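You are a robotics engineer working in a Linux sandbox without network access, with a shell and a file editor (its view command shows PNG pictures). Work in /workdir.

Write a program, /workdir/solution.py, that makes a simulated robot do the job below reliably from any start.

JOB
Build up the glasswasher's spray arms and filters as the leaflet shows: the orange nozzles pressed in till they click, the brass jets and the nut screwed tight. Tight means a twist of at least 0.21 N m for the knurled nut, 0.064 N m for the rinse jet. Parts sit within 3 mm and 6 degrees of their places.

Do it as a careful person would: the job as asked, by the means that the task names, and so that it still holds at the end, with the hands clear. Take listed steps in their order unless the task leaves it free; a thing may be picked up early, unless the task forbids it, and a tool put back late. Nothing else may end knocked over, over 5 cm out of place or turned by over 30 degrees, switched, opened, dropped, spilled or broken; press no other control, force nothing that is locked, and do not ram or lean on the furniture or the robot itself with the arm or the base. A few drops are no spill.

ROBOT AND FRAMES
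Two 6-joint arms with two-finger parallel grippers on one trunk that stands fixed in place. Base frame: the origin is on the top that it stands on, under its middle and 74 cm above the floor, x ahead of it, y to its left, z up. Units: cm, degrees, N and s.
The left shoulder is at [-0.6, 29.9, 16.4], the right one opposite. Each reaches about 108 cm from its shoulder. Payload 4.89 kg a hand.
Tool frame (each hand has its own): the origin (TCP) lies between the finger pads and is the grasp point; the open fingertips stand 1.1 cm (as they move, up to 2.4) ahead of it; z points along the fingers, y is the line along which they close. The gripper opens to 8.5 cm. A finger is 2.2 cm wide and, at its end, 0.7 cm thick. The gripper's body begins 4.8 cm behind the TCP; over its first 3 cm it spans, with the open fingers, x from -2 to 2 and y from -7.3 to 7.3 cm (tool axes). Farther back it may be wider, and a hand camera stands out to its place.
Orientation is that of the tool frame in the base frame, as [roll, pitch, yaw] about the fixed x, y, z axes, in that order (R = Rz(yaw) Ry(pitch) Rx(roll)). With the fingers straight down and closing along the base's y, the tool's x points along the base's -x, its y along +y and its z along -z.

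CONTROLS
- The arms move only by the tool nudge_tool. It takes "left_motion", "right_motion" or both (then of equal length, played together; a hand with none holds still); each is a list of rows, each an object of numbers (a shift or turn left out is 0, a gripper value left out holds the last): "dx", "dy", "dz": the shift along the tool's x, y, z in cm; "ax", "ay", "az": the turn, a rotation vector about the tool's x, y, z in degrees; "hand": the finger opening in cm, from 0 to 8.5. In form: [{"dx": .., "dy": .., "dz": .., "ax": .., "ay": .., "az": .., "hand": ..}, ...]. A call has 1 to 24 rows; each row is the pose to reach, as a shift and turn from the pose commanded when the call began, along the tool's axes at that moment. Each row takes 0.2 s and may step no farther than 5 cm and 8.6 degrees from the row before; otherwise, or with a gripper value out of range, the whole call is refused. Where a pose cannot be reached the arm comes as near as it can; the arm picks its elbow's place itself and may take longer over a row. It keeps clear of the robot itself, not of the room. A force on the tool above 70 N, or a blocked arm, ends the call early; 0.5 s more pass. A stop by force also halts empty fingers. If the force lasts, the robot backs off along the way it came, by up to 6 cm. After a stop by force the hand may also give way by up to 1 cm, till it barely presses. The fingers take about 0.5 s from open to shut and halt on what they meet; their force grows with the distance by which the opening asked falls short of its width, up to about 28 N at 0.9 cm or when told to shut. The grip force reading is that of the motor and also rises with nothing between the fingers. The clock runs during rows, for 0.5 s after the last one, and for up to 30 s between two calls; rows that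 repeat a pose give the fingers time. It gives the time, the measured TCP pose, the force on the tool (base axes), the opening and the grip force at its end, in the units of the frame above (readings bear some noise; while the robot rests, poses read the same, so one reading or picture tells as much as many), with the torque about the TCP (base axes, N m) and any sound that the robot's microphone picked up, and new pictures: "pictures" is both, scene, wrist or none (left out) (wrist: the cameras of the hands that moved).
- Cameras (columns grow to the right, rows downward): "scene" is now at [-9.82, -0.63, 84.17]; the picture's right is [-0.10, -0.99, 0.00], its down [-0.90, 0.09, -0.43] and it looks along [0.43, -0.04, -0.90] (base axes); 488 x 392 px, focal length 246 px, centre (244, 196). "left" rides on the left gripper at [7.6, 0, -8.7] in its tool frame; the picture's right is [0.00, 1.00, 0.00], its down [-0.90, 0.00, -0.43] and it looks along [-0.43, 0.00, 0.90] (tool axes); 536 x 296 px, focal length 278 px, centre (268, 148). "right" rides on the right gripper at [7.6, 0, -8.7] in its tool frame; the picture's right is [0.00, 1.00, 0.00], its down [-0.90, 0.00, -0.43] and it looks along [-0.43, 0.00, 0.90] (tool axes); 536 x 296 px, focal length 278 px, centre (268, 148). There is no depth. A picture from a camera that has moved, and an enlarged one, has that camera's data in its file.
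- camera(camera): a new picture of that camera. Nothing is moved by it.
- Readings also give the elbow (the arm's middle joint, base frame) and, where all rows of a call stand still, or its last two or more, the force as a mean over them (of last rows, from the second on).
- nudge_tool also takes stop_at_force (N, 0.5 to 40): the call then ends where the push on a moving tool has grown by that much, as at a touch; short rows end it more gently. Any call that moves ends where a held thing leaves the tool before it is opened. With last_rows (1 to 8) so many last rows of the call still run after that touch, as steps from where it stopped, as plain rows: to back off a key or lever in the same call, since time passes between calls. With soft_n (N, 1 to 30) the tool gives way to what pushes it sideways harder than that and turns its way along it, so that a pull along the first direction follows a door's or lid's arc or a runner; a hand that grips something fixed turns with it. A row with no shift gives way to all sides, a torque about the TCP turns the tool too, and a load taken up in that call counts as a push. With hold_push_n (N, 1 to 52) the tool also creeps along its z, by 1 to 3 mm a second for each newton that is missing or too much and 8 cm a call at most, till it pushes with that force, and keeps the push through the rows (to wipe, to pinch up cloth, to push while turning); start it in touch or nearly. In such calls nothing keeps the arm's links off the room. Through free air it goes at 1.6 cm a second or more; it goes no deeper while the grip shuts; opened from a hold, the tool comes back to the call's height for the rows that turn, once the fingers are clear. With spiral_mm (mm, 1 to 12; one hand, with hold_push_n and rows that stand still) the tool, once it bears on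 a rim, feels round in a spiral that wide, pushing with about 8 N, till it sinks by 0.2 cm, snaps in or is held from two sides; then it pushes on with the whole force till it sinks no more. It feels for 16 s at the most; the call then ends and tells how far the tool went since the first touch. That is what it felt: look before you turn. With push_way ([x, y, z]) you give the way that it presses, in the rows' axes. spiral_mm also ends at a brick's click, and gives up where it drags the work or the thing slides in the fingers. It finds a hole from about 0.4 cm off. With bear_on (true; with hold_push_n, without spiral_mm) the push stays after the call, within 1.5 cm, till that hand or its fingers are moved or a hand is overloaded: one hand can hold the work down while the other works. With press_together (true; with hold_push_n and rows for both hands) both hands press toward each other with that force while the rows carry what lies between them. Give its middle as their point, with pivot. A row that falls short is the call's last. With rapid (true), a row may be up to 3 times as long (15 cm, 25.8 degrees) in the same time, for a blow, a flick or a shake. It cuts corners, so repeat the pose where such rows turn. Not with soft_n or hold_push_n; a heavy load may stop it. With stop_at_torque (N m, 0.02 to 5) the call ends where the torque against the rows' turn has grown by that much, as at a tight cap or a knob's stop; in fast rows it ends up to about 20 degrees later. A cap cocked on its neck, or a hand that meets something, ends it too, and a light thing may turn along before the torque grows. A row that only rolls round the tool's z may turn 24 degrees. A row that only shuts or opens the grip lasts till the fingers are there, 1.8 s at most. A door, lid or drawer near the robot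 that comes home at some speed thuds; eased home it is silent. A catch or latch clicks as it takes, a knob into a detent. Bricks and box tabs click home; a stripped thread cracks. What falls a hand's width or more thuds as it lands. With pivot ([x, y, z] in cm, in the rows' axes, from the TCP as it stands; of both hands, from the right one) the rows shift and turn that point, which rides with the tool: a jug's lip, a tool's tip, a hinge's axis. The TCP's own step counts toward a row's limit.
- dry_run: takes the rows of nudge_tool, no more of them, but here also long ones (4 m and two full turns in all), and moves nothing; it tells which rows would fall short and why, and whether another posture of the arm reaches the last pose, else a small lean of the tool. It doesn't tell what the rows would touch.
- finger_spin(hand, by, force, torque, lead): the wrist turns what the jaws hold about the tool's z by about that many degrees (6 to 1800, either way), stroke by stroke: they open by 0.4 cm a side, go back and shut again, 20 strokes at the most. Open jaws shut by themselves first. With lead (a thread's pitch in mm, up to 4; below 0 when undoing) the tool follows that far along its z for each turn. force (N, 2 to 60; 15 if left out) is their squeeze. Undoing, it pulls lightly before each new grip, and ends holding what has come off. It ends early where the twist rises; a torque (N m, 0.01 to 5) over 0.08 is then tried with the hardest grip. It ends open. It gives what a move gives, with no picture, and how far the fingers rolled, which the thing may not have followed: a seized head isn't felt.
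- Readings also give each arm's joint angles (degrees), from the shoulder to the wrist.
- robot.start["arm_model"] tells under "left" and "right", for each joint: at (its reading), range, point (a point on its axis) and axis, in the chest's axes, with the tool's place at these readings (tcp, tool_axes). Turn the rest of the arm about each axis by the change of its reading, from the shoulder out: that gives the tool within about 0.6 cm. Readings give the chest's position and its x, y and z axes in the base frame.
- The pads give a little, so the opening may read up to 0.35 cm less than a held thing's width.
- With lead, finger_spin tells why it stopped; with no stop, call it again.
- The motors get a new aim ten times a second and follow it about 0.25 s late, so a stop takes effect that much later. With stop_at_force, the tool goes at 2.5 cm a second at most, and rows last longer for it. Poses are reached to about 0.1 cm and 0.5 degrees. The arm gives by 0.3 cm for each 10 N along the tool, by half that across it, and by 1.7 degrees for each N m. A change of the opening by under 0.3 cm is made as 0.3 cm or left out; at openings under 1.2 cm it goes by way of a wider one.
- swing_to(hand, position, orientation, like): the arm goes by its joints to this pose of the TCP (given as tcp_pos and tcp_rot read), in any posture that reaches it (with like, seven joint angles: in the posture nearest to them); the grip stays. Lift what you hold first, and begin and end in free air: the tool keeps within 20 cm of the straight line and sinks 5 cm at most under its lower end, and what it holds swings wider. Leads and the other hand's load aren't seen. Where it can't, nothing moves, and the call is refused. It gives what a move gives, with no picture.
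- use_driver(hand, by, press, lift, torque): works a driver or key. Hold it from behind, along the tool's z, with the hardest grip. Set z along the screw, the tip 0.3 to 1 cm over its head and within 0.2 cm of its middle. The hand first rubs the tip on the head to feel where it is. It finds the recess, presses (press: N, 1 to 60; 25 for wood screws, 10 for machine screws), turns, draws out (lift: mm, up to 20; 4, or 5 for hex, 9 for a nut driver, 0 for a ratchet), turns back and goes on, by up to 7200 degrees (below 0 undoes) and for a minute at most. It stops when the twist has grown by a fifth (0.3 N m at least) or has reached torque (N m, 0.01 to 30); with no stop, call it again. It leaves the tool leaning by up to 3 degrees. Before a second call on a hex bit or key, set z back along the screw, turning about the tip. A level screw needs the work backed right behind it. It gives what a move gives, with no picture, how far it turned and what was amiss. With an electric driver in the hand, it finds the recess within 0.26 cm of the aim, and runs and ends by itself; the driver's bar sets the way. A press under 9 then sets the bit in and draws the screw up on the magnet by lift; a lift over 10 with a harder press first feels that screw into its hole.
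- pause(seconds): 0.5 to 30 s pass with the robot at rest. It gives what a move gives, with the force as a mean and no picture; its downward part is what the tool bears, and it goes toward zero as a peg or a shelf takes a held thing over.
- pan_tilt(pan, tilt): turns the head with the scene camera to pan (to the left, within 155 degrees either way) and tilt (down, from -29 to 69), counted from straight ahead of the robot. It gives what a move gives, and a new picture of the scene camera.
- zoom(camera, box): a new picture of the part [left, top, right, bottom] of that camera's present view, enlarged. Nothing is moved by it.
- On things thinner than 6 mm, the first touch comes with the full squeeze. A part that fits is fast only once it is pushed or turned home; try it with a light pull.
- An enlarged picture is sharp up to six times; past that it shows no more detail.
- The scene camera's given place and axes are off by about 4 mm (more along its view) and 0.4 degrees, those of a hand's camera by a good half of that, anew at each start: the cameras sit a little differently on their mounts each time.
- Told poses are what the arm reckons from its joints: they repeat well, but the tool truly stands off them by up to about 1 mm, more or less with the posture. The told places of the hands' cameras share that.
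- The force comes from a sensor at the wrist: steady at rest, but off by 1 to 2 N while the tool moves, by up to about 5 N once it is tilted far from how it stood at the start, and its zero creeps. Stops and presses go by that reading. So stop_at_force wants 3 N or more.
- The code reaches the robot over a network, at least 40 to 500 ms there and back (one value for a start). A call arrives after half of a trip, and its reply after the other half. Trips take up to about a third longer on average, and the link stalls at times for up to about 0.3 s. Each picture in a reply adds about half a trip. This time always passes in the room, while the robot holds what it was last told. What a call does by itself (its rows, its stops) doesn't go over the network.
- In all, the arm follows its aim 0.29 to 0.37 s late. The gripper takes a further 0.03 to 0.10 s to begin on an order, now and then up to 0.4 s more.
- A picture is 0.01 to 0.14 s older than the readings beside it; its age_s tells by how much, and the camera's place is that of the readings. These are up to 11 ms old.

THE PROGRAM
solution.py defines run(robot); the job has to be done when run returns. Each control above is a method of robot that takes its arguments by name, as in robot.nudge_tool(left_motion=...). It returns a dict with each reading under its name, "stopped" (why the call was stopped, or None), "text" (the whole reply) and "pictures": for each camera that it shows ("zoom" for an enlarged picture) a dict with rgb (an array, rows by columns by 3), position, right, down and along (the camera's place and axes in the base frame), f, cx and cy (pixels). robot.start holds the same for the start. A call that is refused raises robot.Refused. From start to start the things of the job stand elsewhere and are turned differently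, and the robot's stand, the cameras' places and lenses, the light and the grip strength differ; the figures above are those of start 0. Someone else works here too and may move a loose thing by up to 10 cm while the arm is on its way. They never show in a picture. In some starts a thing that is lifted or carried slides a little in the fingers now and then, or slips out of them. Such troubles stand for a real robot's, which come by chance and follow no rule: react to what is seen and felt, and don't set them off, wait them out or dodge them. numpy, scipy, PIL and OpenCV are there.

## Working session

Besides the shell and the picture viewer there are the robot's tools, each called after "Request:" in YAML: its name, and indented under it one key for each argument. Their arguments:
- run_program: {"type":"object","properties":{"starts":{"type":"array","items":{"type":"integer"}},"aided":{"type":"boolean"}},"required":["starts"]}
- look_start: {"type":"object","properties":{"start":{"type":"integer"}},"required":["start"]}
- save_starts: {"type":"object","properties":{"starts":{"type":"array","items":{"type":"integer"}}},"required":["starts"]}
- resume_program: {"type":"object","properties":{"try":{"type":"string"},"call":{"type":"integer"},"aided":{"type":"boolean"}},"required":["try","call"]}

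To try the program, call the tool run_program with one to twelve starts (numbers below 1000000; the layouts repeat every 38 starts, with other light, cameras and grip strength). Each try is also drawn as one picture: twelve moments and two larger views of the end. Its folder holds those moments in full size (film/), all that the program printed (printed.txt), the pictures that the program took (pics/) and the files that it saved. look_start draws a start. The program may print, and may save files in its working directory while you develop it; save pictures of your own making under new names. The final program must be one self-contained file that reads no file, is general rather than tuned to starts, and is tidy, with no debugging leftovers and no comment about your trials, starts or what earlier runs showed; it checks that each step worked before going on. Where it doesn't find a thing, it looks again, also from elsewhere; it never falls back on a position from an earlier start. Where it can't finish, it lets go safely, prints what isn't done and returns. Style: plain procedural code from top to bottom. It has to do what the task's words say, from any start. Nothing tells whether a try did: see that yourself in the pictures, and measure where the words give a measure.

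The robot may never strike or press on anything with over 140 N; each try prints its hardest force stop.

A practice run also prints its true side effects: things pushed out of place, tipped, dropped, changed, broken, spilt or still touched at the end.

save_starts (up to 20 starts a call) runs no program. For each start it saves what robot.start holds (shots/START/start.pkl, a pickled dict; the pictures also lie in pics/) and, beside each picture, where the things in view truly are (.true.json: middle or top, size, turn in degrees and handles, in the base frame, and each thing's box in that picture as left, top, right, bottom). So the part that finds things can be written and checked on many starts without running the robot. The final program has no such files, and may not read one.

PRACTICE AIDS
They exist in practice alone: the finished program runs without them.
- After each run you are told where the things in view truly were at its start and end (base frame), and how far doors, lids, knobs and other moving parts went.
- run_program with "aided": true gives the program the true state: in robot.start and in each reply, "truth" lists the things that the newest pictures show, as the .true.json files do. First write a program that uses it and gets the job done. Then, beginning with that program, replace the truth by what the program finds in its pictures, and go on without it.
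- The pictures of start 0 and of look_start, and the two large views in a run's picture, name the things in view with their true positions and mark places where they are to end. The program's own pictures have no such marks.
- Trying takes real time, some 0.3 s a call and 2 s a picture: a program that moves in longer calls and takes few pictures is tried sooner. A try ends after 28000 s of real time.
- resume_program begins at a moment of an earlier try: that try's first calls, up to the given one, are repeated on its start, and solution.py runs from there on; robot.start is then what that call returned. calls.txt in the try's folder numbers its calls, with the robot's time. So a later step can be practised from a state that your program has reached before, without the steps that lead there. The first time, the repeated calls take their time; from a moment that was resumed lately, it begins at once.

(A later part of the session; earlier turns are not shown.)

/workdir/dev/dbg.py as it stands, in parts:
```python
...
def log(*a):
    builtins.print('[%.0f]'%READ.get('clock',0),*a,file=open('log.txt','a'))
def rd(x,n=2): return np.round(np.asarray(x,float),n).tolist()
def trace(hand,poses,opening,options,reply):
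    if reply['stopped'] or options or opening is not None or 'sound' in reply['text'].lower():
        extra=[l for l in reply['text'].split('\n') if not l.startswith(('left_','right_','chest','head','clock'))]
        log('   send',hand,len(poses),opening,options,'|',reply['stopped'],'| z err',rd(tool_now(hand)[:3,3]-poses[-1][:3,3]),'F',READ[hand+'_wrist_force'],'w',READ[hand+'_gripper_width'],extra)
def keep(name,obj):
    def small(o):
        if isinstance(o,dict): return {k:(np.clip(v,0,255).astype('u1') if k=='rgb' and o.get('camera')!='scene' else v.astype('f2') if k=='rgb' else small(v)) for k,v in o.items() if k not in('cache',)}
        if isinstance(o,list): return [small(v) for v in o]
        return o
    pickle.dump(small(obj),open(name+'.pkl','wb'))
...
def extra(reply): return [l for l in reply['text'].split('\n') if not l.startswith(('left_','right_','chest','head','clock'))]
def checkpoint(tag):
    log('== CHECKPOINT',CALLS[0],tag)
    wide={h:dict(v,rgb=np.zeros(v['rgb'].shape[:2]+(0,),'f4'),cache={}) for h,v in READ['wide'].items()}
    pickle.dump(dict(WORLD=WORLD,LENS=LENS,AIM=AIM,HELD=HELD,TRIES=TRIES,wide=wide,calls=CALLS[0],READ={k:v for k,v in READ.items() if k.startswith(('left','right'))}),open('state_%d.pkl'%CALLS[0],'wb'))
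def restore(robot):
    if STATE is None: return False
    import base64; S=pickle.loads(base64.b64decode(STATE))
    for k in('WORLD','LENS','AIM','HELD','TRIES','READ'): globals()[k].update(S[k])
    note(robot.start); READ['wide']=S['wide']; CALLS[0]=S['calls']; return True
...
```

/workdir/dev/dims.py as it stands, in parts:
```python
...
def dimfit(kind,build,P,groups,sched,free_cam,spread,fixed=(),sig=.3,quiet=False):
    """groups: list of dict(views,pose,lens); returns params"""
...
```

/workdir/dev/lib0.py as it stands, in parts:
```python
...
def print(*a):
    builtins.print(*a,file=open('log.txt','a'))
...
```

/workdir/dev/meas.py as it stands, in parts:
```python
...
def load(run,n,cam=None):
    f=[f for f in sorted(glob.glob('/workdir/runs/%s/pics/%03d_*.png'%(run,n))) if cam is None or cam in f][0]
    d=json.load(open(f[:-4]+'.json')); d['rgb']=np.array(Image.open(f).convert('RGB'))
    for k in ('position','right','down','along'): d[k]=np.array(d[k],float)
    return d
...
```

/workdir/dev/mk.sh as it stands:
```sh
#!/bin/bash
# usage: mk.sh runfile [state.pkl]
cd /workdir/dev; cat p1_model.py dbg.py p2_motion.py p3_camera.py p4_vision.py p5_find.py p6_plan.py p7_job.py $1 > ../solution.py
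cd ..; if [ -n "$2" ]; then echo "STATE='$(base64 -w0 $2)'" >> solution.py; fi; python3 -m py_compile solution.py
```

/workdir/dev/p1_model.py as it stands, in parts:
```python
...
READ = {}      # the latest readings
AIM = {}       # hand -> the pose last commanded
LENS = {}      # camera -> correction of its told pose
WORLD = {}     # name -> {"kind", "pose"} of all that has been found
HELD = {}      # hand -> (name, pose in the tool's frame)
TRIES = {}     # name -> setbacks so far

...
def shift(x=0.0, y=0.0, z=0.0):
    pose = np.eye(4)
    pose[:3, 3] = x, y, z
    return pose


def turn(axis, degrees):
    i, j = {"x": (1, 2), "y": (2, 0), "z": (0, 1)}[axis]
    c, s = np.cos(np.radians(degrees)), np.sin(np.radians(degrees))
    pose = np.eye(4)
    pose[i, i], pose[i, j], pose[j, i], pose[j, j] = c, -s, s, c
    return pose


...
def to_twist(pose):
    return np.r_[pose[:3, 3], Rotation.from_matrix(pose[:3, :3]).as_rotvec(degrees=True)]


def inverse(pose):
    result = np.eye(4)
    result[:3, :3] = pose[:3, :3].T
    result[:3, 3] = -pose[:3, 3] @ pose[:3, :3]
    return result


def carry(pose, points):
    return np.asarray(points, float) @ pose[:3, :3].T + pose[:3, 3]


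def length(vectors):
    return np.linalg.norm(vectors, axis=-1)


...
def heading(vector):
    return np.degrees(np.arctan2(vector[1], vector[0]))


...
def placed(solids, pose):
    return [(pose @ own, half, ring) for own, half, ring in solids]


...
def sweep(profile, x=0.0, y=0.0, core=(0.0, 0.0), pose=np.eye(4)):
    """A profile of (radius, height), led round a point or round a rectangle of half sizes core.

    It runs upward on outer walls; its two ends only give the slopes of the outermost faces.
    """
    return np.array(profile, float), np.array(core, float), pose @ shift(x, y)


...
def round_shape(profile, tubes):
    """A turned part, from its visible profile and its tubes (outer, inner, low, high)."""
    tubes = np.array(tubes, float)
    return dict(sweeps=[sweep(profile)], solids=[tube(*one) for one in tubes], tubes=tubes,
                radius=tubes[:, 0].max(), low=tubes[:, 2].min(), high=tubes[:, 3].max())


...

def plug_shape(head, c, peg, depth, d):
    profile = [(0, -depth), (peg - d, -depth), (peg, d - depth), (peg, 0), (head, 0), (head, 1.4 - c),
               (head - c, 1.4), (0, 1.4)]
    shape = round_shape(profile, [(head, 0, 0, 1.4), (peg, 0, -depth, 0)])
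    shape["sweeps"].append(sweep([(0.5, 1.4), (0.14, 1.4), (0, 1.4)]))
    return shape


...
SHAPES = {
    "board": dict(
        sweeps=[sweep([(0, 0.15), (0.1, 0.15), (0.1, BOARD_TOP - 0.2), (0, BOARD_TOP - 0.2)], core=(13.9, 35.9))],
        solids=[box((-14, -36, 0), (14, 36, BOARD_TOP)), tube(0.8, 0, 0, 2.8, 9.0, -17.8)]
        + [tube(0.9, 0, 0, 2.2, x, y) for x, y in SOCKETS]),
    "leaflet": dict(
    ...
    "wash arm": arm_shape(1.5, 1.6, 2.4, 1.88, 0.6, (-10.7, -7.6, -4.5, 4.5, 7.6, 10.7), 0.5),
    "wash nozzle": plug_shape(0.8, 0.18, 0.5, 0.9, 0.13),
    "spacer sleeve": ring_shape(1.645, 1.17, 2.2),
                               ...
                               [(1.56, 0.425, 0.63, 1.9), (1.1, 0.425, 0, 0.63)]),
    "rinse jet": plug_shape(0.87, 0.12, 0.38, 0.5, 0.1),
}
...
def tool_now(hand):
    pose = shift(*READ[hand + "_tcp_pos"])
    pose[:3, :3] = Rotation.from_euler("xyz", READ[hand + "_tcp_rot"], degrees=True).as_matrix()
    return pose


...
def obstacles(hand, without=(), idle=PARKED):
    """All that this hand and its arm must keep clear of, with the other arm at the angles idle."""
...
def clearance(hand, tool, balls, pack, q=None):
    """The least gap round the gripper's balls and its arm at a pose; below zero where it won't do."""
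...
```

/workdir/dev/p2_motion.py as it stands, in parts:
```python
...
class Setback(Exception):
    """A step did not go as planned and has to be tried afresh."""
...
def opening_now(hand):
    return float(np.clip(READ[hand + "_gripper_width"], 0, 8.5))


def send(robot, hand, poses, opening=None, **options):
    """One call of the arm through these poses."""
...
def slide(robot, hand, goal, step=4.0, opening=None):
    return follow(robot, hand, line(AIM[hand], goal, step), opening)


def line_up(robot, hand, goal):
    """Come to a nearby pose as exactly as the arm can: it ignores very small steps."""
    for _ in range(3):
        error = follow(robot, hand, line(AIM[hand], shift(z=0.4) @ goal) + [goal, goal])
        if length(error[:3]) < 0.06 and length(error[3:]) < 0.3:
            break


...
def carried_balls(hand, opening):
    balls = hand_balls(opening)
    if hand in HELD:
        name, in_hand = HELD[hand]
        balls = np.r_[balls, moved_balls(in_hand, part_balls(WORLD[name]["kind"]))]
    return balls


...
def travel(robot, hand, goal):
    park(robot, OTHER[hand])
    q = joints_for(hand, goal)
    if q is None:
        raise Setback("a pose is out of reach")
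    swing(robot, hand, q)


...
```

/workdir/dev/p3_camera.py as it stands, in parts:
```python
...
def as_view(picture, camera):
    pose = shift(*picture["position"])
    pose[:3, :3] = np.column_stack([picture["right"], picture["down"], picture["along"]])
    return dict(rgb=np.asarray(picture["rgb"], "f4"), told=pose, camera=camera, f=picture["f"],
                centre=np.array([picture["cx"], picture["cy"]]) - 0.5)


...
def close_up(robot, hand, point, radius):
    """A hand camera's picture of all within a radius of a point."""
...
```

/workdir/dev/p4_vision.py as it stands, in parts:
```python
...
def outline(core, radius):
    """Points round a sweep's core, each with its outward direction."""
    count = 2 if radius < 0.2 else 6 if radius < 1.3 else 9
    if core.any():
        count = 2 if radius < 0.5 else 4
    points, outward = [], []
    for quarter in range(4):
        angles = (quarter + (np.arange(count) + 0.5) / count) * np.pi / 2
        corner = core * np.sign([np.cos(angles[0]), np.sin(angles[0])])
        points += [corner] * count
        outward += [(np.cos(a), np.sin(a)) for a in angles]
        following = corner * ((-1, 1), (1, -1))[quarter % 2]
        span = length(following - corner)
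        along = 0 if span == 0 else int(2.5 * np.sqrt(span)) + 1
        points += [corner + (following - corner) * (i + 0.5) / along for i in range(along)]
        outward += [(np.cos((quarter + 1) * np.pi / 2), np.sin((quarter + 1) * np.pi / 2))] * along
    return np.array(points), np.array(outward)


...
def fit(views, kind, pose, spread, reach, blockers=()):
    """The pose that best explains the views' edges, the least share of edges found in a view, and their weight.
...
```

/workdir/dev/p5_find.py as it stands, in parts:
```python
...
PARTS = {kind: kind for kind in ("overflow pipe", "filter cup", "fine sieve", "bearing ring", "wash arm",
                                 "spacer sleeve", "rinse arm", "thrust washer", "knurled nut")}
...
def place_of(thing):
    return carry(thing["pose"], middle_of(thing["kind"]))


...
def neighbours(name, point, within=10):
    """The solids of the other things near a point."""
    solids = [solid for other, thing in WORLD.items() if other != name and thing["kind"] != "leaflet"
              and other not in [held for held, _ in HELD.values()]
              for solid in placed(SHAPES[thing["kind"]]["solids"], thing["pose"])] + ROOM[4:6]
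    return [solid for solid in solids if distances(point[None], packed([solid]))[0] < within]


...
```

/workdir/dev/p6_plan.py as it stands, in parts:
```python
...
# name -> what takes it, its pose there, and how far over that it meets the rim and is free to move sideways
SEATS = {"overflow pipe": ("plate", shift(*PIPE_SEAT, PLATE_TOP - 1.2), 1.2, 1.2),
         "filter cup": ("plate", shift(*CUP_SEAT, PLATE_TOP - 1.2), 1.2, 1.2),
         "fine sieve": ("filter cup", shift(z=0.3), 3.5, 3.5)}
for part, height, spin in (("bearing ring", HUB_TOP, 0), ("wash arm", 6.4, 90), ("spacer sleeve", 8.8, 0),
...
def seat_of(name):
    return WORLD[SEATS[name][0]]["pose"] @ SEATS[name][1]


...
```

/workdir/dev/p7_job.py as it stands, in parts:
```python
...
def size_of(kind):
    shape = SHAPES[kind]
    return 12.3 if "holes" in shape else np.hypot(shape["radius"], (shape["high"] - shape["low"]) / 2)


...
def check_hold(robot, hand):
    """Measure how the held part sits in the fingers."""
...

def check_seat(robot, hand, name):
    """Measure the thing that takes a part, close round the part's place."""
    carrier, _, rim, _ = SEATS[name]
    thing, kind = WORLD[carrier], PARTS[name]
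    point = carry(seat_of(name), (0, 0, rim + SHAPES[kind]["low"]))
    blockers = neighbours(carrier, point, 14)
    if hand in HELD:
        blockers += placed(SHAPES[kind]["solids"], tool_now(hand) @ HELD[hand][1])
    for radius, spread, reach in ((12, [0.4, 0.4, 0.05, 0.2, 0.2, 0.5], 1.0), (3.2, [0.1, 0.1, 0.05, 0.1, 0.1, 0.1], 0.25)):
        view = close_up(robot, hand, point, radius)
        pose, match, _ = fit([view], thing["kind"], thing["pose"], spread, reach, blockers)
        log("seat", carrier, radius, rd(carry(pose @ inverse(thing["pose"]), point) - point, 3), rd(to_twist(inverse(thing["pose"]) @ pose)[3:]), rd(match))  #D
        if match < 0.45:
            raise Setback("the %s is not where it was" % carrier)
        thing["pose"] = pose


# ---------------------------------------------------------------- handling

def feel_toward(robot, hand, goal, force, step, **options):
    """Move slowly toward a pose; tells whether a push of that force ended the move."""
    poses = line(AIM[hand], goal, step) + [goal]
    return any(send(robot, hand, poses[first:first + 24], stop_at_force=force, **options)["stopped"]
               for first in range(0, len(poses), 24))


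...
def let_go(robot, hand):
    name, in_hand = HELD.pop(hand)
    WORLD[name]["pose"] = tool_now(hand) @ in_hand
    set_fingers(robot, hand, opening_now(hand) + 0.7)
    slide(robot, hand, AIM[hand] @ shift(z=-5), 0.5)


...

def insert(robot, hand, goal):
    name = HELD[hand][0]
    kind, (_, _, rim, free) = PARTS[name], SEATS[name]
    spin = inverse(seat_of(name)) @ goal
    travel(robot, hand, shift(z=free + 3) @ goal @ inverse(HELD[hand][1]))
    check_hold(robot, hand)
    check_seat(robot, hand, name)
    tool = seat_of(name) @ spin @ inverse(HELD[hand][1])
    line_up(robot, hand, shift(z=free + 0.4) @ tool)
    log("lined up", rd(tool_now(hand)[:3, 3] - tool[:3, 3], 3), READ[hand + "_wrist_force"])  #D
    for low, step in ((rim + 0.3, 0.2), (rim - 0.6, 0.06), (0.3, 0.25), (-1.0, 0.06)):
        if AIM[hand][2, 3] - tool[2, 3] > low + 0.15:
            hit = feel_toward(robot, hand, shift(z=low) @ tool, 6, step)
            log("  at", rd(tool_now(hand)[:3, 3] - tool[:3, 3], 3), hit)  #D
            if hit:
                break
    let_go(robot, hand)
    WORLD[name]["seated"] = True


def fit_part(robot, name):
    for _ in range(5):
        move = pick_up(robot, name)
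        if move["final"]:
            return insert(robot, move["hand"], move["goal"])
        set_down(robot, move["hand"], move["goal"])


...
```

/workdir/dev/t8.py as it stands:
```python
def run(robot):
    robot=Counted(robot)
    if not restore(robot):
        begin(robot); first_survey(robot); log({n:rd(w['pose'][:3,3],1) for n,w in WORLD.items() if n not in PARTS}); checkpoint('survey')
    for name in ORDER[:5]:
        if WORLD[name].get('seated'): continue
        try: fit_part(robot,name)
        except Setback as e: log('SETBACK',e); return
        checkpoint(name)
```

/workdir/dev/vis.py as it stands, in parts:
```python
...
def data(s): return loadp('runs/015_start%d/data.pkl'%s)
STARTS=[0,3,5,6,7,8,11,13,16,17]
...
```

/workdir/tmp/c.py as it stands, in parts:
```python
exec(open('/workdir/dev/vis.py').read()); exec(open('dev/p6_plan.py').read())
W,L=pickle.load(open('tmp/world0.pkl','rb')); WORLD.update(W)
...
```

```bash
cd /workdir; cut -c1-230 runs/016_start0/log.txt | sed 's/stop_at_force/saf/'
```

```text
[104] {'board': [30.5, 1.0, -0.0], 'leaflet': [57.7, 1.2, -0.0], 'plate': [30.9, 2.5, 1.2]}
[104] == CHECKPOINT 50 survey
[135] located overflow pipe [41.73, -17.78, 5.69] 0.0 0.92
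[135] PLAN overflow pipe right final lean 0.0 slant 0.0 0.0 spare 1.2 cost 0.09
[138]    send right 2 3.5999999999999996 {} | None | z err [-0.01, -0.0, 0.01] F [0.2, 0.7, -0.8] w 3.6 ["right joints allow a turn about the tool's z of: [180.0, -170.0]"]
[140] again [-0.01, -0.03, 0.0, -0.03, 0.01, 0.0] 0.89
[145]    send right 11 None {'saf': 5} | None | z err [-0.04, 0.05, -0.01] F [0.1, 0.3, 0.4] w 3.6 ["right joints allow a turn about the tool's z of: [170.0, -170.0]"]
[146]    send right 2 0.8999999999999999 {} | None | z err [0.07, 0.04, -0.0] F [-0.1, 0.2, 0.2] w 2.28 ["right joints allow a turn about the tool's z of: [170.0, -170.0]"]
[151] hold [-0.07, 0.02, 0.06, -0.02, -0.23, -0.0] 0.92
[151] seat plate 12 [0.053, 0.032, -0.009] [-0.04, -0.03, 0.06] 0.64
[151] seat plate 3.2 [-0.04, -0.051, -0.005] [0.01, -0.0, -0.0] 0.93
[155] lined up [0.025, 0.053, 1.611] [0.1, -0.1, -0.1]
[159]    send right 18 None {'saf': 6} | None | z err [0.01, 0.04, 0.02] F [0.2, 0.3, 0.0] w 2.28 ["right joints allow a turn about the tool's z of: [180.0, -170.0]"]
[159]   at [0.005, 0.043, 0.621] False
[161]    send right 3 None {'saf': 6} | None | z err [-0.0, 0.01, -0.04] F [0.1, 0.1, -0.1] w 2.28 ["right joints allow a turn about the tool's z of: [180.0, -170.0]"]
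[161]   at [-0.005, 0.013, 0.261] False
[165]    send right 23 None {'saf': 6} | stopped in row 16 (right hand): the force on the tool changed by as much as was asked; the commanded pose now lies on the row's line, as far along as the tool got | z err [0.04, 0
[165]   at [0.035, 0.043, -0.339] True
[166]    send right 2 2.9799999999999995 {} | None | z err [0.0, 0.0, 0.0] F [0.2, 0.4, 0.1] w 3.0 ["right joints allow a turn about the tool's z of: [180.0, -170.0]"]
[170] == CHECKPOINT 72 overflow pipe
[183] located filter cup [19.62, -36.67, 2.67] 21.78 0.79
[183] PLAN filter cup left final lean 0.0 slant 14.0 10.0 spare 1.2 cost 1.66
[186]    send left 2 6.0 {} | None | z err [0.0, -0.0, 0.02] F [-0.3, 0.0, -0.3] w 6.04 ["left joints allow a turn about the tool's z of: [100.0, -130.0]"]
[188] again [0.01, 0.01, 0.01, -0.15, 0.06, -0.01] 0.94
[194]    send left 11 None {'saf': 5} | None | z err [-0.03, -0.02, -0.0] F [-0.1, 0.6, 1.2] w 6.04 ["left joints allow a turn about the tool's z of: [80.0, -10.0]"]
[196]    send left 2 3.3 {} | None | z err [-0.04, -0.02, 0.02] F [-0.2, 0.4, 1.9] w 4.75 ["left joints allow a turn about the tool's z of: [80.0, -20.0]"]
[203] hold [-0.07, -0.01, -0.1, -0.32, 0.29, -0.0] 0.92
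[203] seat plate 12 [0.035, 0.021, 0.011] [-0.04, -0.03, -0.13] 0.85
[203] seat plate 3.2 [-0.032, -0.007, -0.014] [-0.01, -0.01, 0.01] 0.88
[207] lined up [-0.024, -0.034, 1.625] [-0.3, 0.0, 0.0]
[211]    send left 18 None {'saf': 6} | None | z err [-0.05, -0.0, 0.06] F [-0.5, -0.4, -0.4] w 4.75 ["left joints allow a turn about the tool's z of: [190.0, -150.0]"]
[211]   at [-0.054, -0.004, 0.655] False
[213]    send left 3 None {'saf': 6} | None | z err [-0.02, -0.0, -0.01] F [-0.4, 0.0, 0.1] w 4.75 ["left joints allow a turn about the tool's z of: [190.0, -150.0]"]
[213]   at [-0.024, -0.004, 0.285] False
[217]    send left 23 None {'saf': 6} | stopped in row 16 (left hand): the force on the tool changed by as much as was asked; the commanded pose now lies on the row's line, as far along as the tool got | z err [-0.02, -0
[217]   at [-0.024, -0.024, -0.355] True
[218]    send left 2 5.45 {} | None | z err [0.0, 0.0, -0.01] F [-0.7, 0.0, 0.5] w 5.47 ["left joints allow a turn about the tool's z of: [190.0, -150.0]"]
[222] == CHECKPOINT 94 filter cup
[232] located fine sieve [26.0, -40.02, 2.1] 0.0 0.9
[232] PLAN fine sieve left final lean 0.0 slant 0.0 0.0 spare 1.2 cost 4.76
[237]    send left 2 2.5 {} | None | z err [-0.03, -0.02, -0.03] F [0.2, 0.0, 0.1] w 2.48 ["left joints allow a turn about the tool's z of: [80.0, -260.0]"]
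[241] again [0.0, -0.03, 0.0, 0.03, -0.04, 0.0] 0.91
[246]    send left 11 None {'saf': 5} | None | z err [0.02, 0.04, 0.03] F [0.1, 0.2, 0.5] w 2.48 ["left joints allow a turn about the tool's z of: [180.0, -160.0]"]
[248]    send left 2 0 {} | None | z err [0.01, 0.04, 0.04] F [0.2, 0.1, 0.4] w 1.27 ["left joints allow a turn about the tool's z of: [180.0, -160.0]"]
[255] hold [-0.01, -0.03, -0.03, 0.22, 0.68, 0.0] 0.89
[255] seat filter cup 12 [-0.015, 0.012, 0.0] [0.0, 0.0, -0.0] 0.91
[255] seat filter cup 3.2 [0.005, -0.02, 0.009] [0.0, 0.01, 0.0] 0.87
[258] lined up [0.046, 0.016, 3.889] [-0.4, 0.2, 0.5]
[262]    send left 18 None {'saf': 6} | None | z err [0.07, -0.01, -0.08] F [0.1, -0.1, 0.4] w 1.27 ["left joints allow a turn about the tool's z of: [180.0, -170.0]"]
[262]   at [0.066, -0.014, 2.819] False
[266]    send left 12 None {'saf': 6} | None | z err [0.02, -0.03, -0.01] F [-0.3, -0.6, 0.5] w 1.27 ["left joints allow a turn about the tool's z of: [180.0, -170.0]"]
[266]   at [0.016, -0.034, 0.289] False
[269]    send left 23 None {'saf': 6} | stopped in row 11 (left hand): the force on the tool changed by as much as was asked; the commanded pose now lies on the row's line, as far along as the tool got | z err [0.04, -0.
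[269]   at [0.036, -0.044, 0.059] True
[270]    send left 2 1.97 {} | None | z err [-0.01, 0.01, 0.0] F [-0.1, 0.0, 0.9] w 1.96 ["left joints allow a turn about the tool's z of: [180.0, -170.0]"]
[273] == CHECKPOINT 115 fine sieve
[288] located bearing ring [27.73, -29.16, 1.69] 0.0 0.93
[288] PLAN bearing ring right final lean 0.0 slant 30.0 30.0 spare 1.2 cost 3.69
[293]    send right 2 5.4 {} | None | z err [-0.01, 0.03, -0.03] F [0.0, 0.2, -0.5] w 5.4 ["right joints allow a turn about the tool's z of: [170.0, -170.0]"]
[295] again [-0.03, -0.01, 0.01, 0.01, 0.04, 0.0] 0.93
[300]    send right 12 None {'saf': 5} | None | z err [0.01, 0.04, -0.05] F [0.8, 1.6, 0.7] w 5.4 ["right joints allow a turn about the tool's z of: [170.0, -170.0]"]
[302]    send right 2 2.7 {} | None | z err [0.02, 0.04, -0.04] F [0.6, 1.8, 0.8] w 4.12 ["right joints allow a turn about the tool's z of: [170.0, -170.0]"]
[307] hold [0.03, -0.01, -0.0, -0.1, -1.45, 0.0] 0.91
[307] seat plate 12 [0.15, 0.122, 0.002] [-0.08, 0.17, -0.03] 0.82
[307] seat plate 3.2 [-0.105, -0.079, 0.019] [0.05, -0.05, 0.0] 0.79
[314] lined up [0.034, 0.034, 10.431] [2.3, 1.5, 1.1]
[318]    send right 14 None {'saf': 6} | None | z err [0.01, 0.03, -0.06] F [2.3, 1.7, 1.4] w 4.12 ["right joints allow a turn about the tool's z of: [170.0, -170.0]"]
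[318]   at [0.014, 0.034, 7.841] False
[322]    send right 16 None {'saf': 6} | None | z err [0.01, 0.01, -0.06] F [2.1, 1.5, 1.8] w 4.12 ["right joints allow a turn about the tool's z of: [170.0, -170.0]"]
[322]   at [0.014, 0.014, 6.941] False
[328]    send right 24 None {'saf': 6} | None | z err [0.01, 0.03, -0.03] F [2.6, 1.4, 1.4] w 4.12 ["right joints allow a turn about the tool's z of: [170.0, -170.0]"]
[330]    send right 4 None {'saf': 6} | None | z err [0.01, 0.02, -0.03] F [2.3, 1.3, 1.3] w 4.12 ["right joints allow a turn about the tool's z of: [170.0, -170.0]"]
[330]   at [0.014, 0.024, 0.271] False
[332]    send right 23 None {'saf': 6} | stopped in row 10 (right hand): the force on the tool changed by as much as was asked; the commanded pose now lies on the row's line, as far along as the tool got | z err [0.01, 0
[332]   at [0.014, 0.044, -0.039] True
[334]    send right 2 4.82 {} | None | z err [-0.01, 0.0, -0.01] F [2.3, 1.1, 1.4] w 4.84 ["right joints allow a turn about the tool's z of: [170.0, -170.0]"]
[337] == CHECKPOINT 141 bearing ring
[351] located wash arm [27.61, 20.13, 2.39] 0.0 0.9
[351] PLAN wash arm left final lean 0.0 slant 20.0 20.0 spare 0.6 cost 4.59
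[355]    send left 2 3.6 {} | None | z err [-0.03, -0.01, -0.0] F [-0.1, 0.3, 0.5] w 3.55 ["left joints allow a turn about the tool's z of: [280.0, -70.0]"]
[359] again [0.03, -0.0, 0.0, 0.01, -0.02, -0.05] 0.99
[365]    send left 12 None {'saf': 5} | None | z err [0.08, -0.01, 0.07] F [0.3, -0.7, 1.1] w 3.55 ["left joints allow a turn about the tool's z of: [180.0, -160.0]"]
[366]    send left 2 1.5 {} | None | z err [0.1, 0.0, 0.05] F [0.9, -0.6, 0.6] w 3.0 ["left joints allow a turn about the tool's z of: [180.0, -160.0]"]
[373] hold [-0.08, -0.03, -0.04, 0.07, -1.16, -0.02] 0.83
[373] seat plate 12 [0.014, -0.019, 0.003] [0.01, -0.0, 0.02] 0.59
[373] seat plate 3.2 [-0.001, -0.002, 0.0] [0.0, -0.0, -0.0] 0.07
[373] SETBACK the plate is not where it was
```

```bash
cd /workdir; ls runs/016_start0/pics | grep png | tail -32 | tr '\n' ' '; cat > dev/last.py <<'E'
import sys,glob,numpy as np
from PIL import Image
d=sys.argv[1]; fs=sorted(glob.glob('/workdir/runs/%s*/pics/*.png'%d))
sel=eval('fs[%s]'%sys.argv[2]) if ':' in sys.argv[2] else [f for f in fs if int(f.split('/')[-1].split('_')[0]) in eval('[%s]'%sys.argv[2])]
cols=int(sys.argv[3]) if len(sys.argv)>3 else 3; sc=float(sys.argv[4]) if len(sys.argv)>4 else 1
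ims=[Image.open(f).convert('RGB') for f in sel]; w=max(i.width for i in ims); h=max(i.height for i in ims)
W=Image.new('RGB',(w*cols,h*((len(ims)+cols-1)//cols)))
for k,i in enumerate(ims): W.paste(i,(k%cols*w,k//cols*h))
W.resize((int(W.width*sc),int(W.height*sc)),Image.LANCZOS).save('/workdir/tmp/m.png'); print([f.split('/')[-1] for f in sel])
E
python3 dev/last.py 016 -9: 3
```

```text
061_zoom.png 063_zoom.png 067_zoom.png 070_zoom.png 073_zoom.png 080_zoom.png 081_zoom.png 082_zoom.png 094_zoom.png 096_zoom.png 100_zoom.png 107_zoom.png 108_zoom.png 109_zoom.png 119_zoom.png 122_zoom.png 125_zoom.png 132_zoom.png 133_zoom.png 134_zoom.png 145_zoom.png 147_zoom.png 151_zoom.png 157_zoom.png 158_zoom.png 159_zoom.png 175_zoom.png 177_zoom.png 180_zoom.png 187_zoom.png 188_zoom.png 189_zoom.png ['157_zoom.png', '158_zoom.png', '159_zoom.png', '175_zoom.png', '177_zoom.png', '180_zoom.png', '187_zoom.png', '188_zoom.png', '189_zoom.png']
```

View /workdir/tmp/m.png

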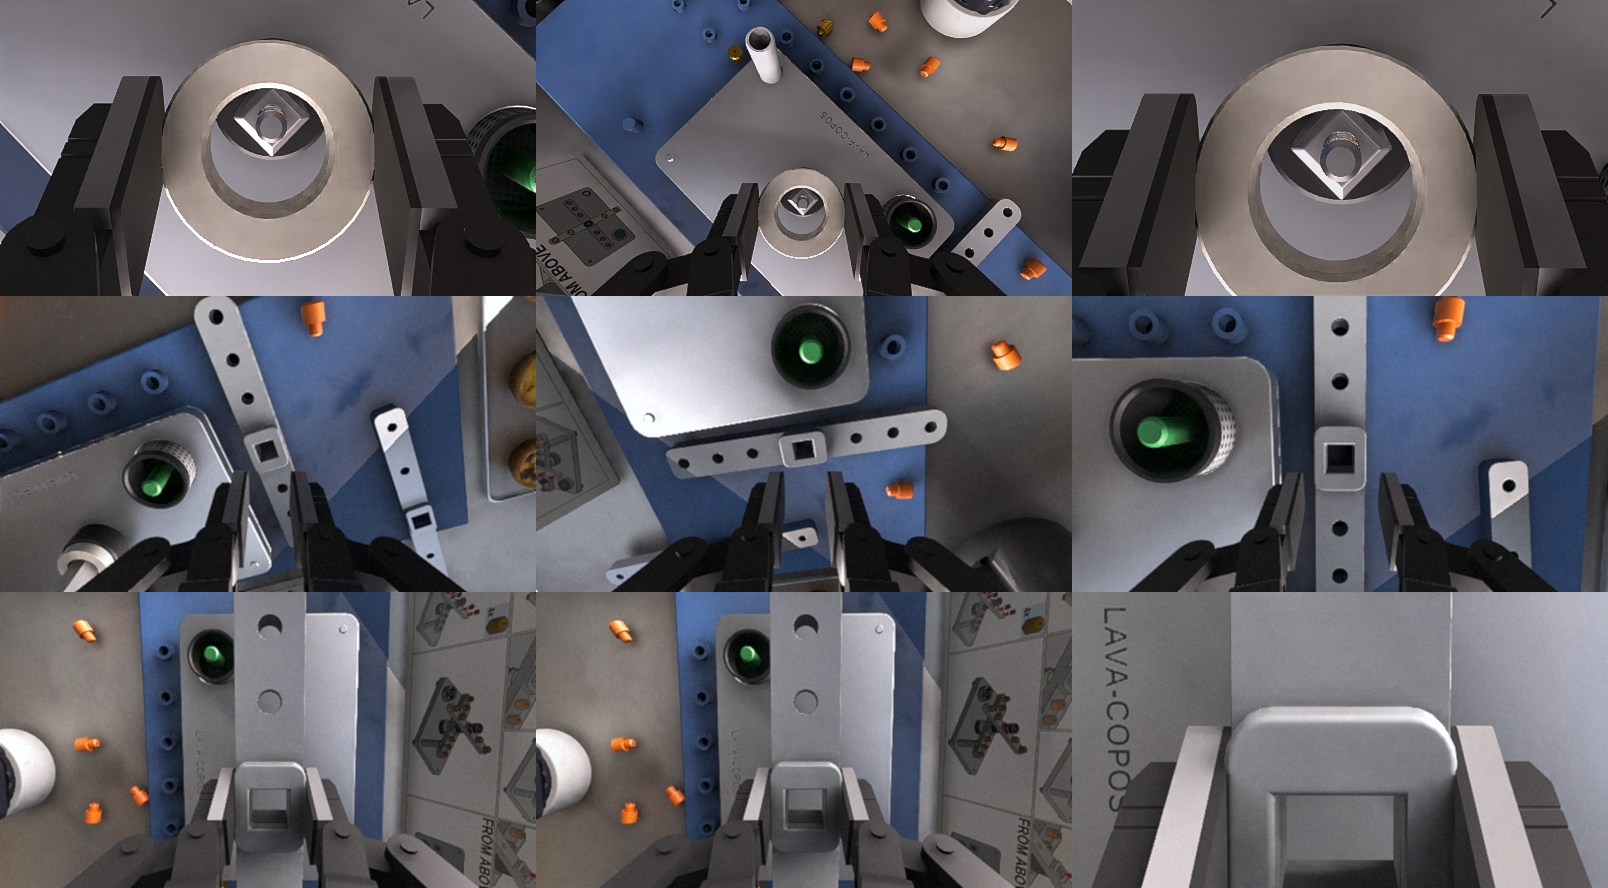

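```bash
cd /workdir; python3 - <<'E'
p=open('dev/p6_plan.py').read()
p=p.replace('PLATE_TOP - 1.2), 1.2, 1.2)','PLATE_TOP - 1.6), 1.6, 1.6)').replace('shift(z=0.3), 3.5, 3.5)','shift(z=0.4), 3.4, 3.4)')
open('dev/p6_plan.py','w').write(p)
p=open('dev/p7_job.py').read()
a=p.index('def check_seat'); b=p.index('# ---------------------------------------------------------------- handling')
p=p[:a]+'''def reseat():
    for name in SEATS:
        if name in SEATED:
            WORLD[name]["pose"] = seat_of(name)


def refit(view, name, point, spread, reach):
    """Fit the plate, or a part on it, anew."""
    thing, blockers = WORLD[name], neighbours(name, point, 16)
    for hand, (held, in_hand) in HELD.items():
        blockers += placed(SHAPES[PARTS[held]]["solids"], tool_now(hand) @ in_hand)
    pose, match, _ = fit([view], thing["kind"], thing["pose"], spread, reach, blockers)
    log("refit", name, rd(carry(pose @ inverse(thing["pose"]), point) - point, 3), rd(to_twist(inverse(thing["pose"]) @ pose)[3:]), rd(match))  #D
    if match < 0.45:
        raise Setback("the %s is not where it was" % thing["kind"])
    thing["pose"] = pose


def check_seat(robot, hand, name):
    """Measure the thing that takes a part: first as a whole, then close round the part's place."""
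    carrier, _, rim, _ = SEATS[name]
    mouth = (0, 0, rim + SHAPES[PARTS[name]]["low"])
    point = carry(seat_of(name), mouth)
    view = close_up(robot, hand, point, 12)
    refit(view, "plate", point, [0.4, 0.4, 0, 0, 0, 0.5], 1.0)
    reseat()
    loose = carrier != "plate"
    if loose:
        refit(view, carrier, point, [0.15, 0.15, 0.05, 0.5, 0.5, 1.0], 0.5)
    point = carry(seat_of(name), mouth)
    view = close_up(robot, hand, point, 3.2)
    refit(view, carrier, point, [0.15, 0.15, 0.02 * loose, 0.1 * loose, 0.1 * loose, 0.1], 0.35)


'''+p[b:]
a=p.index('def insert'); b=p.index('def fit_part')
p=p[:a]+'''def beside(hand, name, tool):
    """A free pose near one over a part's place, from which the camera sees that place past the fingers."""
    balls, pack = carried_balls(hand, opening_now(hand)), obstacles(hand)
    level = turn("z", heading(tool[:3, 1]) - 90)
    offsets = [(2.5, y, 2.5) for y in (4.5, -4.5)] * ("holes" in SHAPES[PARTS[name]])
    offsets = offsets or [(size_of(PARTS[name]) / 2 + 0.5, y, z) for z in (2.5, 4, 6) for y in (0, 2, -2)]
    options = [shift(*carry(level, offset)) @ tool for offset in offsets]
    return max(options, key=lambda pose: min(1.0, clearance(hand, pose, balls, pack)))


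def insert(robot, hand, goal):
    name = HELD[hand][0]
    kind, (_, _, rim, free) = PARTS[name], SEATS[name]
    spin = inverse(seat_of(name)) @ goal
    travel(robot, hand, beside(hand, name, shift(z=free) @ goal @ inverse(HELD[hand][1])))
    check_hold(robot, hand)
    check_seat(robot, hand, name)
    tool = seat_of(name) @ spin @ inverse(HELD[hand][1])
    slide(robot, hand, shift(z=free + 2) @ tool, 1.5)
    line_up(robot, hand, shift(z=free + 0.4) @ tool)
    log("lined up", rd(tool_now(hand)[:3, 3] - tool[:3, 3], 3), READ[hand + "_wrist_force"])  #D
    for low, step in ((rim + 0.3, 0.2), (rim - 0.6, 0.06), (0.3, 0.25), (-0.5, 0.06)):
        if AIM[hand][2, 3] - tool[2, 3] > low + 0.15:
            hit = feel_toward(robot, hand, shift(z=low) @ tool, 6, step)
            log("  at", rd(tool_now(hand)[:3, 3] - tool[:3, 3], 3), hit, READ[hand + "_wrist_force"])  #D
            if hit:
                break
    if kind == "wash nozzle":
        for k in range(7):
            send(robot, hand, [shift(z=-0.16) @ AIM[hand]] * 3)
            log("  push", rd(AIM[hand][2, 3] - tool[2, 3]), rd(tool_now(hand)[:3, 3] - tool[:3, 3], 3), READ[hand + "_wrist_force"], extra(READ))
            if READ[hand + "_wrist_force"][2] > 30: break
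        AIM[hand] = tool_now(hand)
        send(robot, hand, [shift(z=0.1) @ AIM[hand]] * 2)
    let_go(robot, hand)
    SEATED.add(name)
    reseat()


'''+p[b:]
open('dev/p7_job.py','w').write(p)
p=open('dev/p1_model.py').read()
p=p.replace('''TRIES = {} ''','''SEATED = set() # the names of the parts that are in their places
TRIES = {} ''')
open('dev/p1_model.py','w').write(p)
p=open('dev/dbg.py').read()
p=p.replace("TRIES=TRIES,","TRIES=TRIES,SEATED=SEATED,").replace("'TRIES','READ')","'TRIES','READ','SEATED')")
a=p.index('def trace'); b=p.index('def keep')
p=p[:a]+'''def trace(hand,poses,opening,options,reply):
    ex=[l for l in extra(reply) if 'the commanded pose now lies' not in l]
    if ex or (reply['stopped'] and 'as much as was asked' not in reply['stopped']): log('   send',hand,len(poses),opening,options,'|',(reply['stopped'] or '')[:90],ex)
'''+p[b:]
p=p.replace("'chest','head','clock'))]\ndef checkpoint","'chest','head','clock','left joints','right joints'))]\ndef checkpoint")
open('dev/dbg.py','w').write(p)
import pickle
S=pickle.load(open('runs/016_start0/state_141.pkl','rb')); S['SEATED']={n for n,w in S['WORLD'].items() if w.get('seated')}; pickle.dump(S,open('tmp/s.pkl','wb'))
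E
sed -i "s/if WORLD\[name\].get('seated'): continue/if name in SEATED: continue/; s/ORDER\[:5\]/ORDER[:7]/" dev/t8.py; dev/mk.sh t8.py tmp/s.pkl
```

```text
(no output)
```

Request:
resume_program:
  try: "016_start0"
  call: 141
  aided: true

```text
start 0: the program ran to its end; ended at 471 s after 54 calls; force stops 0; side effects: wa nozzle is still touched; picture: runs/017_start0/film.png
truly, at the start (base frame, cm): sump plate middle [30.9, 2.5, 8.9], turned -90.0 degrees; overflow pipe middle [41.7, -17.8, 5.7], turned -95.0 degrees; bearing ring middle [27.7, -29.2, 1.7], turned -12.0 degrees; wash arm middle [27.6, 20.1, 2.4], turned 179.0 degrees; spacer sleeve middle [37.0, -37.4, 1.1], turned -79.0 degrees; rinse arm middle [40.1, 31.5, 2.2], turned 5.0 degrees; thrust washer middle [53.2, -29.4, 0.5], turned 111.0 degrees; knurled nut middle [16.9, -18.7, 2.2], turned 53.0 degrees; wash nozzle middle [19.4, 26.7, 2.0], turned 1.0 degrees; spray arm leaflet middle [56.4, 1.0, 13.3], turned -90.0 degrees; blue parts board middle [30.5, 1.0, 1.4], turned -90.0 degrees
truly, at the end (base frame, cm): sump plate middle [30.9, 2.5, 8.9], turned -90.0 degrees; filter cup middle [25.7, 12.0, 4.9], turned -167.0 degrees; fine sieve middle [25.7, 12.0, 5.5], turned 35.0 degrees; overflow pipe middle [24.3, -9.0, 7.5], turned -64.0 degrees; bearing ring middle [30.9, 2.5, 7.1], turned 33.0 degrees; wash arm middle [30.9, 2.5, 8.8], turned 90.0 degrees; spacer sleeve middle [37.0, -37.4, 1.1], turned -79.0 degrees; rinse arm middle [40.1, 31.5, 2.2], turned 5.0 degrees; thrust washer middle [53.2, -29.4, 0.5], turned 111.0 degrees; knurled nut middle [16.9, -18.7, 2.2], turned 53.0 degrees; wash nozzle middle [15.3, -3.0, 0.8], turned 36.0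 degrees; wash nozzle middle [19.4, 26.8, 2.0], turned 82.0 degrees; wash nozzle middle [9.6, 3.2, 0.8], turned 7.0 degrees; wash nozzle middle [31.2, -3.2, 12.9], turned 11.0 degrees; wash nozzle middle [10.2, 15.8, 0.8], turned -56.0 degrees; wash nozzle middle [15.3, -27.0, 1.2], turned 67.0 degrees
truly, parts that move: pizza box inner wall turns from 90 (shut) to 0 (open) degrees: 0 at the start, 0 to 0 on the way, 0 at the end; pizza box wall top turns from 90 (shut) to 0 (open) degrees: 0 at the start, 0 to 0 on the way, 0 at the end
```

```bash
cd /workdir; cut -c1-230 $(ls -d runs/* | tail -1)/log.txt
```

```text
[351] located wash arm [27.6, 20.13, 2.39] 0.0 0.88
[351] PLAN wash arm left final lean 0.0 slant 20.0 20.0 spare 0.6 cost 4.99
[359] again [-0.02, 0.01, 0.0, -0.01, -0.0, -0.05] 1.0
[372] hold [-0.03, 0.01, -0.04, -0.09, -1.4, 0.06] 0.86
[372] refit plate [-0.018, -0.083, 0.0] [0.0, -0.0, 0.05] 0.73
[372] refit plate [-0.004, 0.027, -0.0] [0.0, -0.0, -0.01] 0.68
[377] lined up [0.043, 0.006, 9.409] [-0.8, 1.4, 0.8]
[381]   at [-0.017, 0.056, 6.889] False [-0.7, 1.2, 0.9]
[385]   at [-0.007, 0.016, 6.029] False [-0.2, 1.4, 0.9]
[391]   at [0.023, 0.046, 0.249] False [-0.8, 1.3, 1.0]
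[394]   at [0.023, 0.026, 0.009] True [-0.3, 1.5, 2.4]
[399] == CHECKPOINT 165 wash arm
[408] located wash nozzle 1 [9.7, -5.14, 0.8] 90.0 0.94
[408] PLAN wash nozzle 1 left [31.5, -19.5, 2.09] lean 0.0 slant 40.0 50.0 spare 1.2 cost 4.51
[417] again [-0.0, 0.01, -0.01, 0.35, 0.04, -0.0] 0.91
[431] hold [0.09, -0.03, -0.03, -0.39, 0.51, -0.0] 0.83
[437] set down 0.09
[452] located wash nozzle 1 [31.62, -19.49, 2.34] 0.0 0.86
[452] PLAN wash nozzle 1 left final lean 0.0 slant 0.0 0.0 spare 1.2 cost 1.17
[459] again [-0.02, 0.05, 0.01, -0.06, 0.02, 0.0] 0.85
[470] hold [-0.07, -0.02, -0.03, 0.2, -3.04, -0.01] 0.45
[470] SETBACK the wash nozzle is askew in the fingers
```

```bash
cd /workdir; python3 dev/last.py 017 -6: 3
```

```text
['208_zoom.png', '215_zoom.png', '221_zoom.png', '223_zoom.png', '227_zoom.png', '233_zoom.png']
```

View /workdir/tmp/m.png

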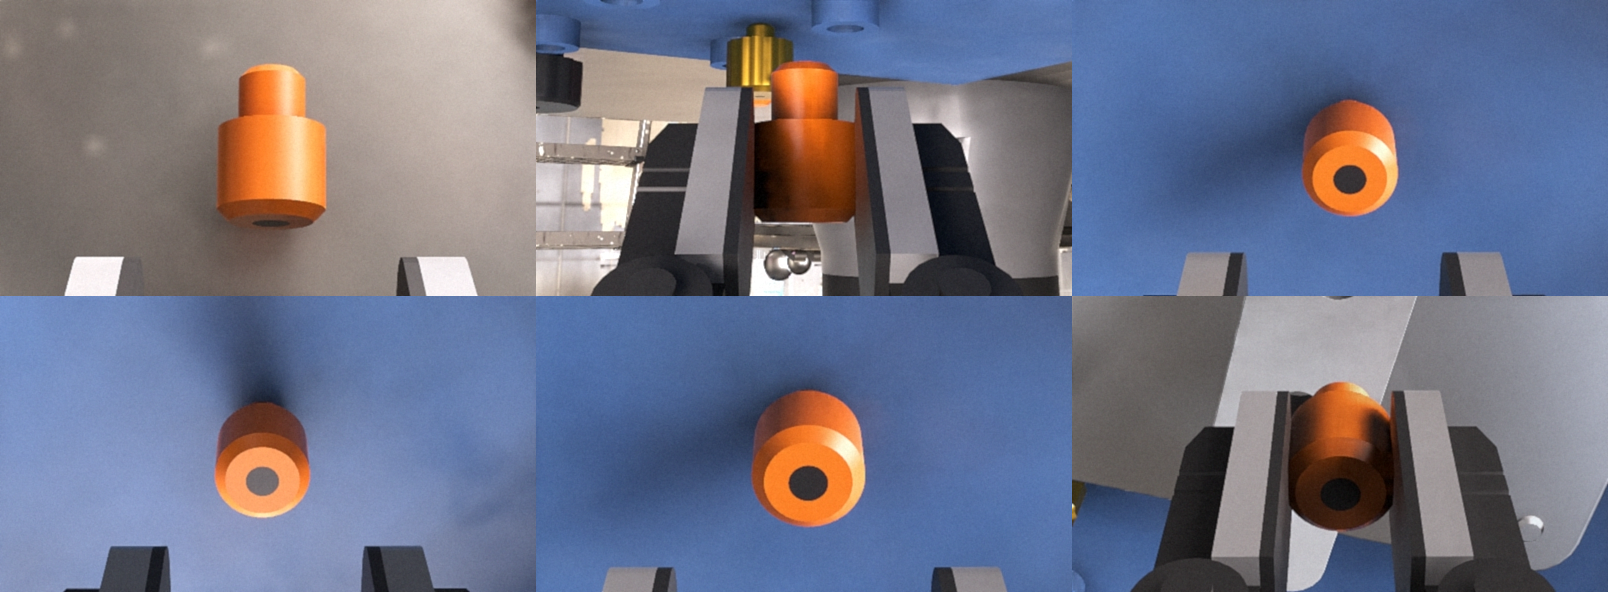

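```bash
cd /workdir; cat >> dev/vis.py <<'E'
def pic(run,n,cam):
    f=glob.glob('runs/%s*/pics/%03d_*.png'%(run,n))[0]; j=json.load(open(f[:-4]+'.json')); j['rgb']=np.array(Image.open(f).convert('RGB'))
    return as_view(j,cam)
def state(f):
    S=pickle.load(open(f,'rb'))
    for k in('WORLD','LENS','AIM','HELD','TRIES','READ','SEATED'): globals()[k].clear(); globals()[k].update(S.get(k,()))
    return S
E
cat > tmp/c.py <<'E'
exec(open('/workdir/dev/dims.py').read())
state('runs/017_start0/state_165.pkl'); L0=dict(LENS)
def noz(p):
    prof=[(0,-p['dep']),(p['peg']-p['d'],-p['dep']),(p['peg'],p['dh']-p['dep']),(p['peg'],0),(p['head'],0),(p['head'],p['h']-p['ch']),(p['head']-p['c'],p['h']),(0,p['h'])]
    s=round_shape(prof,[(p['head'],0,0,p['h']),(p['peg'],0,-p['dep'],0)]); s['sweeps'].append(sweep([(0.5,p['h']),(p['dot'],p['h']),(0,p['h'])])); return s
P=dict(dep=.9,peg=.5,d=.13,dh=.13,head=.8,h=1.4,ch=.2,c=.22,dot=.28); SHAPES['wash nozzle']=noz(P)
G=[dict(views=[pic('017',n,'left') for n in (221,223,227)],pose=shift(31.62,-19.49,2.1),lens=L0)]
for s in STARTS[:6]:
    D=data(s); W,L=pickle.load(open('tmp/world%d.pkl'%s,'rb'))
    for n,w in W.items():
        if w['kind']=='wash nozzle':
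            Q=[p for p in D['parts'] if p['kind']==w['kind'] and length((place_of(w)-p['truth']['centre'])[:2])<1]
            if Q and len(Q[0]['views'])==2: G.append(dict(views=Q[0]['views'],pose=w['pose'],lens=L))
G+= [dict(G[0]) for _ in range(5)]
dimfit('wash nozzle',noz,P,G,[(1,3),(1,2),(1,2),(1,1.5),(1,1.5)],False,[.2,.2,.2,3,3,0],fixed=('dep',))
E
python3 tmp/c.py
```

```text
wash nozzle rms 0.65 peg=0.505(2) d=0.137(4) dh=0.132(3) head=0.803(1) h=1.414(2) ch=0.188(3) c=0.186(3) dot=0.269(3)
```

```bash
cd /workdir; python3 - <<'E'
p=open('dev/p1_model.py').read()
p=p.replace('def plug_shape(head, c, peg, depth, d):','def plug_shape(head, c, peg, depth, d, dot):').replace('(0.14, 1.4), (0, 1.4)]))','(dot, 1.4), (0, 1.4)]))')
p=p.replace('plug_shape(0.8, 0.18, 0.5, 0.9, 0.13)','plug_shape(0.8, 0.185, 0.5, 0.9, 0.13, 0.27)').replace('plug_shape(0.87, 0.12, 0.38, 0.5, 0.1)','plug_shape(0.87, 0.12, 0.38, 0.5, 0.1, 0.14)')
open('dev/p1_model.py','w').write(p)
p=open('dev/p4_vision.py').read()
p=p.replace('count = 2 if radius < 0.2 else 6','count = 3 if radius < 0.3 else 6')
open('dev/p4_vision.py','w').write(p)
E
dev/mk.sh t8.py runs/017_start0/state_165.pkl
```

```text
(no output)
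```

Request:
resume_program:
  try: "017_start0"
  call: 165
  aided: true

```text
start 0: the program ran to its end; ended at 580 s after 77 calls; force stops 0; side effects: wa nozzle is still touched; picture: runs/018_start0/film.png
truly, at the start (base frame, cm): sump plate middle [30.9, 2.5, 8.9], turned -90.0 degrees; overflow pipe middle [41.7, -17.8, 5.7], turned -95.0 degrees; bearing ring middle [27.7, -29.2, 1.7], turned -12.0 degrees; wash arm middle [27.6, 20.1, 2.4], turned 179.0 degrees; spacer sleeve middle [37.0, -37.4, 1.1], turned -79.0 degrees; rinse arm middle [40.1, 31.5, 2.2], turned 5.0 degrees; thrust washer middle [53.2, -29.4, 0.5], turned 111.0 degrees; knurled nut middle [16.9, -18.7, 2.2], turned 53.0 degrees; wash nozzle middle [19.4, 26.7, 2.0], turned 1.0 degrees; spray arm leaflet middle [56.4, 1.0, 13.3], turned -90.0 degrees; blue parts board middle [30.5, 1.0, 1.4], turned -90.0 degrees
truly, at the end (base frame, cm): sump plate middle [30.9, 2.5, 8.9], turned -90.0 degrees; filter cup middle [25.7, 12.0, 4.9], turned -167.0 degrees; fine sieve middle [25.7, 12.0, 5.5], turned 35.0 degrees; overflow pipe middle [24.3, -9.0, 7.5], turned -64.0 degrees; bearing ring middle [30.9, 2.5, 7.1], turned 33.0 degrees; wash arm middle [30.9, 2.5, 8.8], turned 90.0 degrees; spacer sleeve middle [37.0, -37.4, 1.1], turned -79.0 degrees; rinse arm middle [40.1, 31.5, 2.2], turned 5.0 degrees; thrust washer middle [53.2, -29.4, 0.5], turned 111.0 degrees; knurled nut middle [16.9, -18.7, 2.2], turned 53.0 degrees; wash nozzle middle [15.3, -3.0, 0.8], turned 36.0 degrees; wash nozzle middle [24.0, 25.5, 5.2], turned 27.0 degrees; wash nozzle middle [9.6, 3.2, 0.8], turned 7.0 degrees; wash nozzle middle [30.9, -2.0, 9.5], turned 12.0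 degrees; wash nozzle middle [10.2, 15.8, 0.8], turned -56.0 degrees; wash nozzle middle [15.3, -27.0, 1.2], turned 67.0 degrees
```

```bash
cd /workdir; cut -c1-230 $(ls -d runs/* | tail -1)/log.txt
```

```text
[408] located wash nozzle 1 [9.72, -5.13, 0.8] 90.0 0.94
[408] PLAN wash nozzle 1 left [31.5, -19.5, 2.09] lean 0.0 slant 40.0 50.0 spare 1.2 cost 4.51
[416] again [-0.01, -0.0, 0.02, 0.13, 0.04, 0.0] 0.95
[431] hold [0.05, -0.02, -0.07, -0.09, 0.86, -0.0] 0.83
[436] set down 0.1
[451] located wash nozzle 1 [31.55, -19.46, 2.34] 0.0 0.93
[451] PLAN wash nozzle 1 left final lean 0.0 slant 0.0 0.0 spare 1.2 cost 1.17
[458] again [0.02, -0.02, 0.01, 0.09, -0.02, 0.0] 0.93
[470] hold [0.05, -0.05, -0.05, 0.32, 0.08, 0.0] 0.82
[470] refit plate [0.017, -0.024, 0.0] [0.0, -0.0, -0.0] 0.79
[470] refit wash arm [-0.045, 0.066, 0.033] [-0.08, 0.25, 0.04] 0.93
[470] refit wash arm [-0.003, 0.0, 0.002] [0.0, 0.01, -0.02] 0.96
[474] lined up [-0.02, 0.023, 1.267] [0.0, 0.2, 0.7]
[479]   at [0.02, -0.077, 0.477] False [-0.2, -0.4, 4.5]
[481]   at [0.01, -0.077, 0.267] True [-0.4, -0.5, 2.6]
[483]   push 0.11 [0.02, -0.087, 0.257] [-1.0, 0.6, 5.7] []
[484]   push -0.05 [0.03, -0.087, 0.247] [-1.3, 1.0, 8.1] []
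[486]   push -0.21 [0.04, -0.087, 0.217] [-1.7, 1.8, 10.5] []
[488]    send left 3 None {} |  ['heard: snap']
[488]   push -0.37 [0.03, -0.067, -0.163] [-0.9, 0.7, 6.9] ['heard: snap']
[489]   push -0.53 [0.04, -0.067, -0.183] [-1.3, 1.2, 8.7] []
[491]   push -0.69 [0.05, -0.087, -0.213] [-1.9, 1.9, 13.6] []
[492]   push -0.85 [0.06, -0.097, -0.233] [-0.1, -0.4, 15.7] []
[499] == CHECKPOINT 211 wash nozzle 1
[515] located wash nozzle 2 [19.43, 26.84, 1.99] 90.0 0.94
[515] PLAN wash nozzle 2 right [24.1, 25.73, 1.99] lean 90.0 slant 0.0 0.0 spare 1.2 cost 1.87
[524] again [-0.01, 0.01, 0.0, -0.1, 0.03, 0.0] 0.95
[542] set down -0.01
[556] located wash nozzle 2 [24.04, 25.54, 1.99] 90.0 0.96
[556] PLAN wash nozzle 2 right [24.0, 25.5, 2.09] lean 0.0 slant 40.0 50.0 spare 1.2 cost 3.67
[563] again [-0.0, -0.01, 0.11, -0.02, 0.08, 0.0] 0.94
[579] hold [0.02, 0.04, -0.07, 0.45, 6.54, -0.01] 0.46
[579] SETBACK the wash nozzle is askew in the fingers
```

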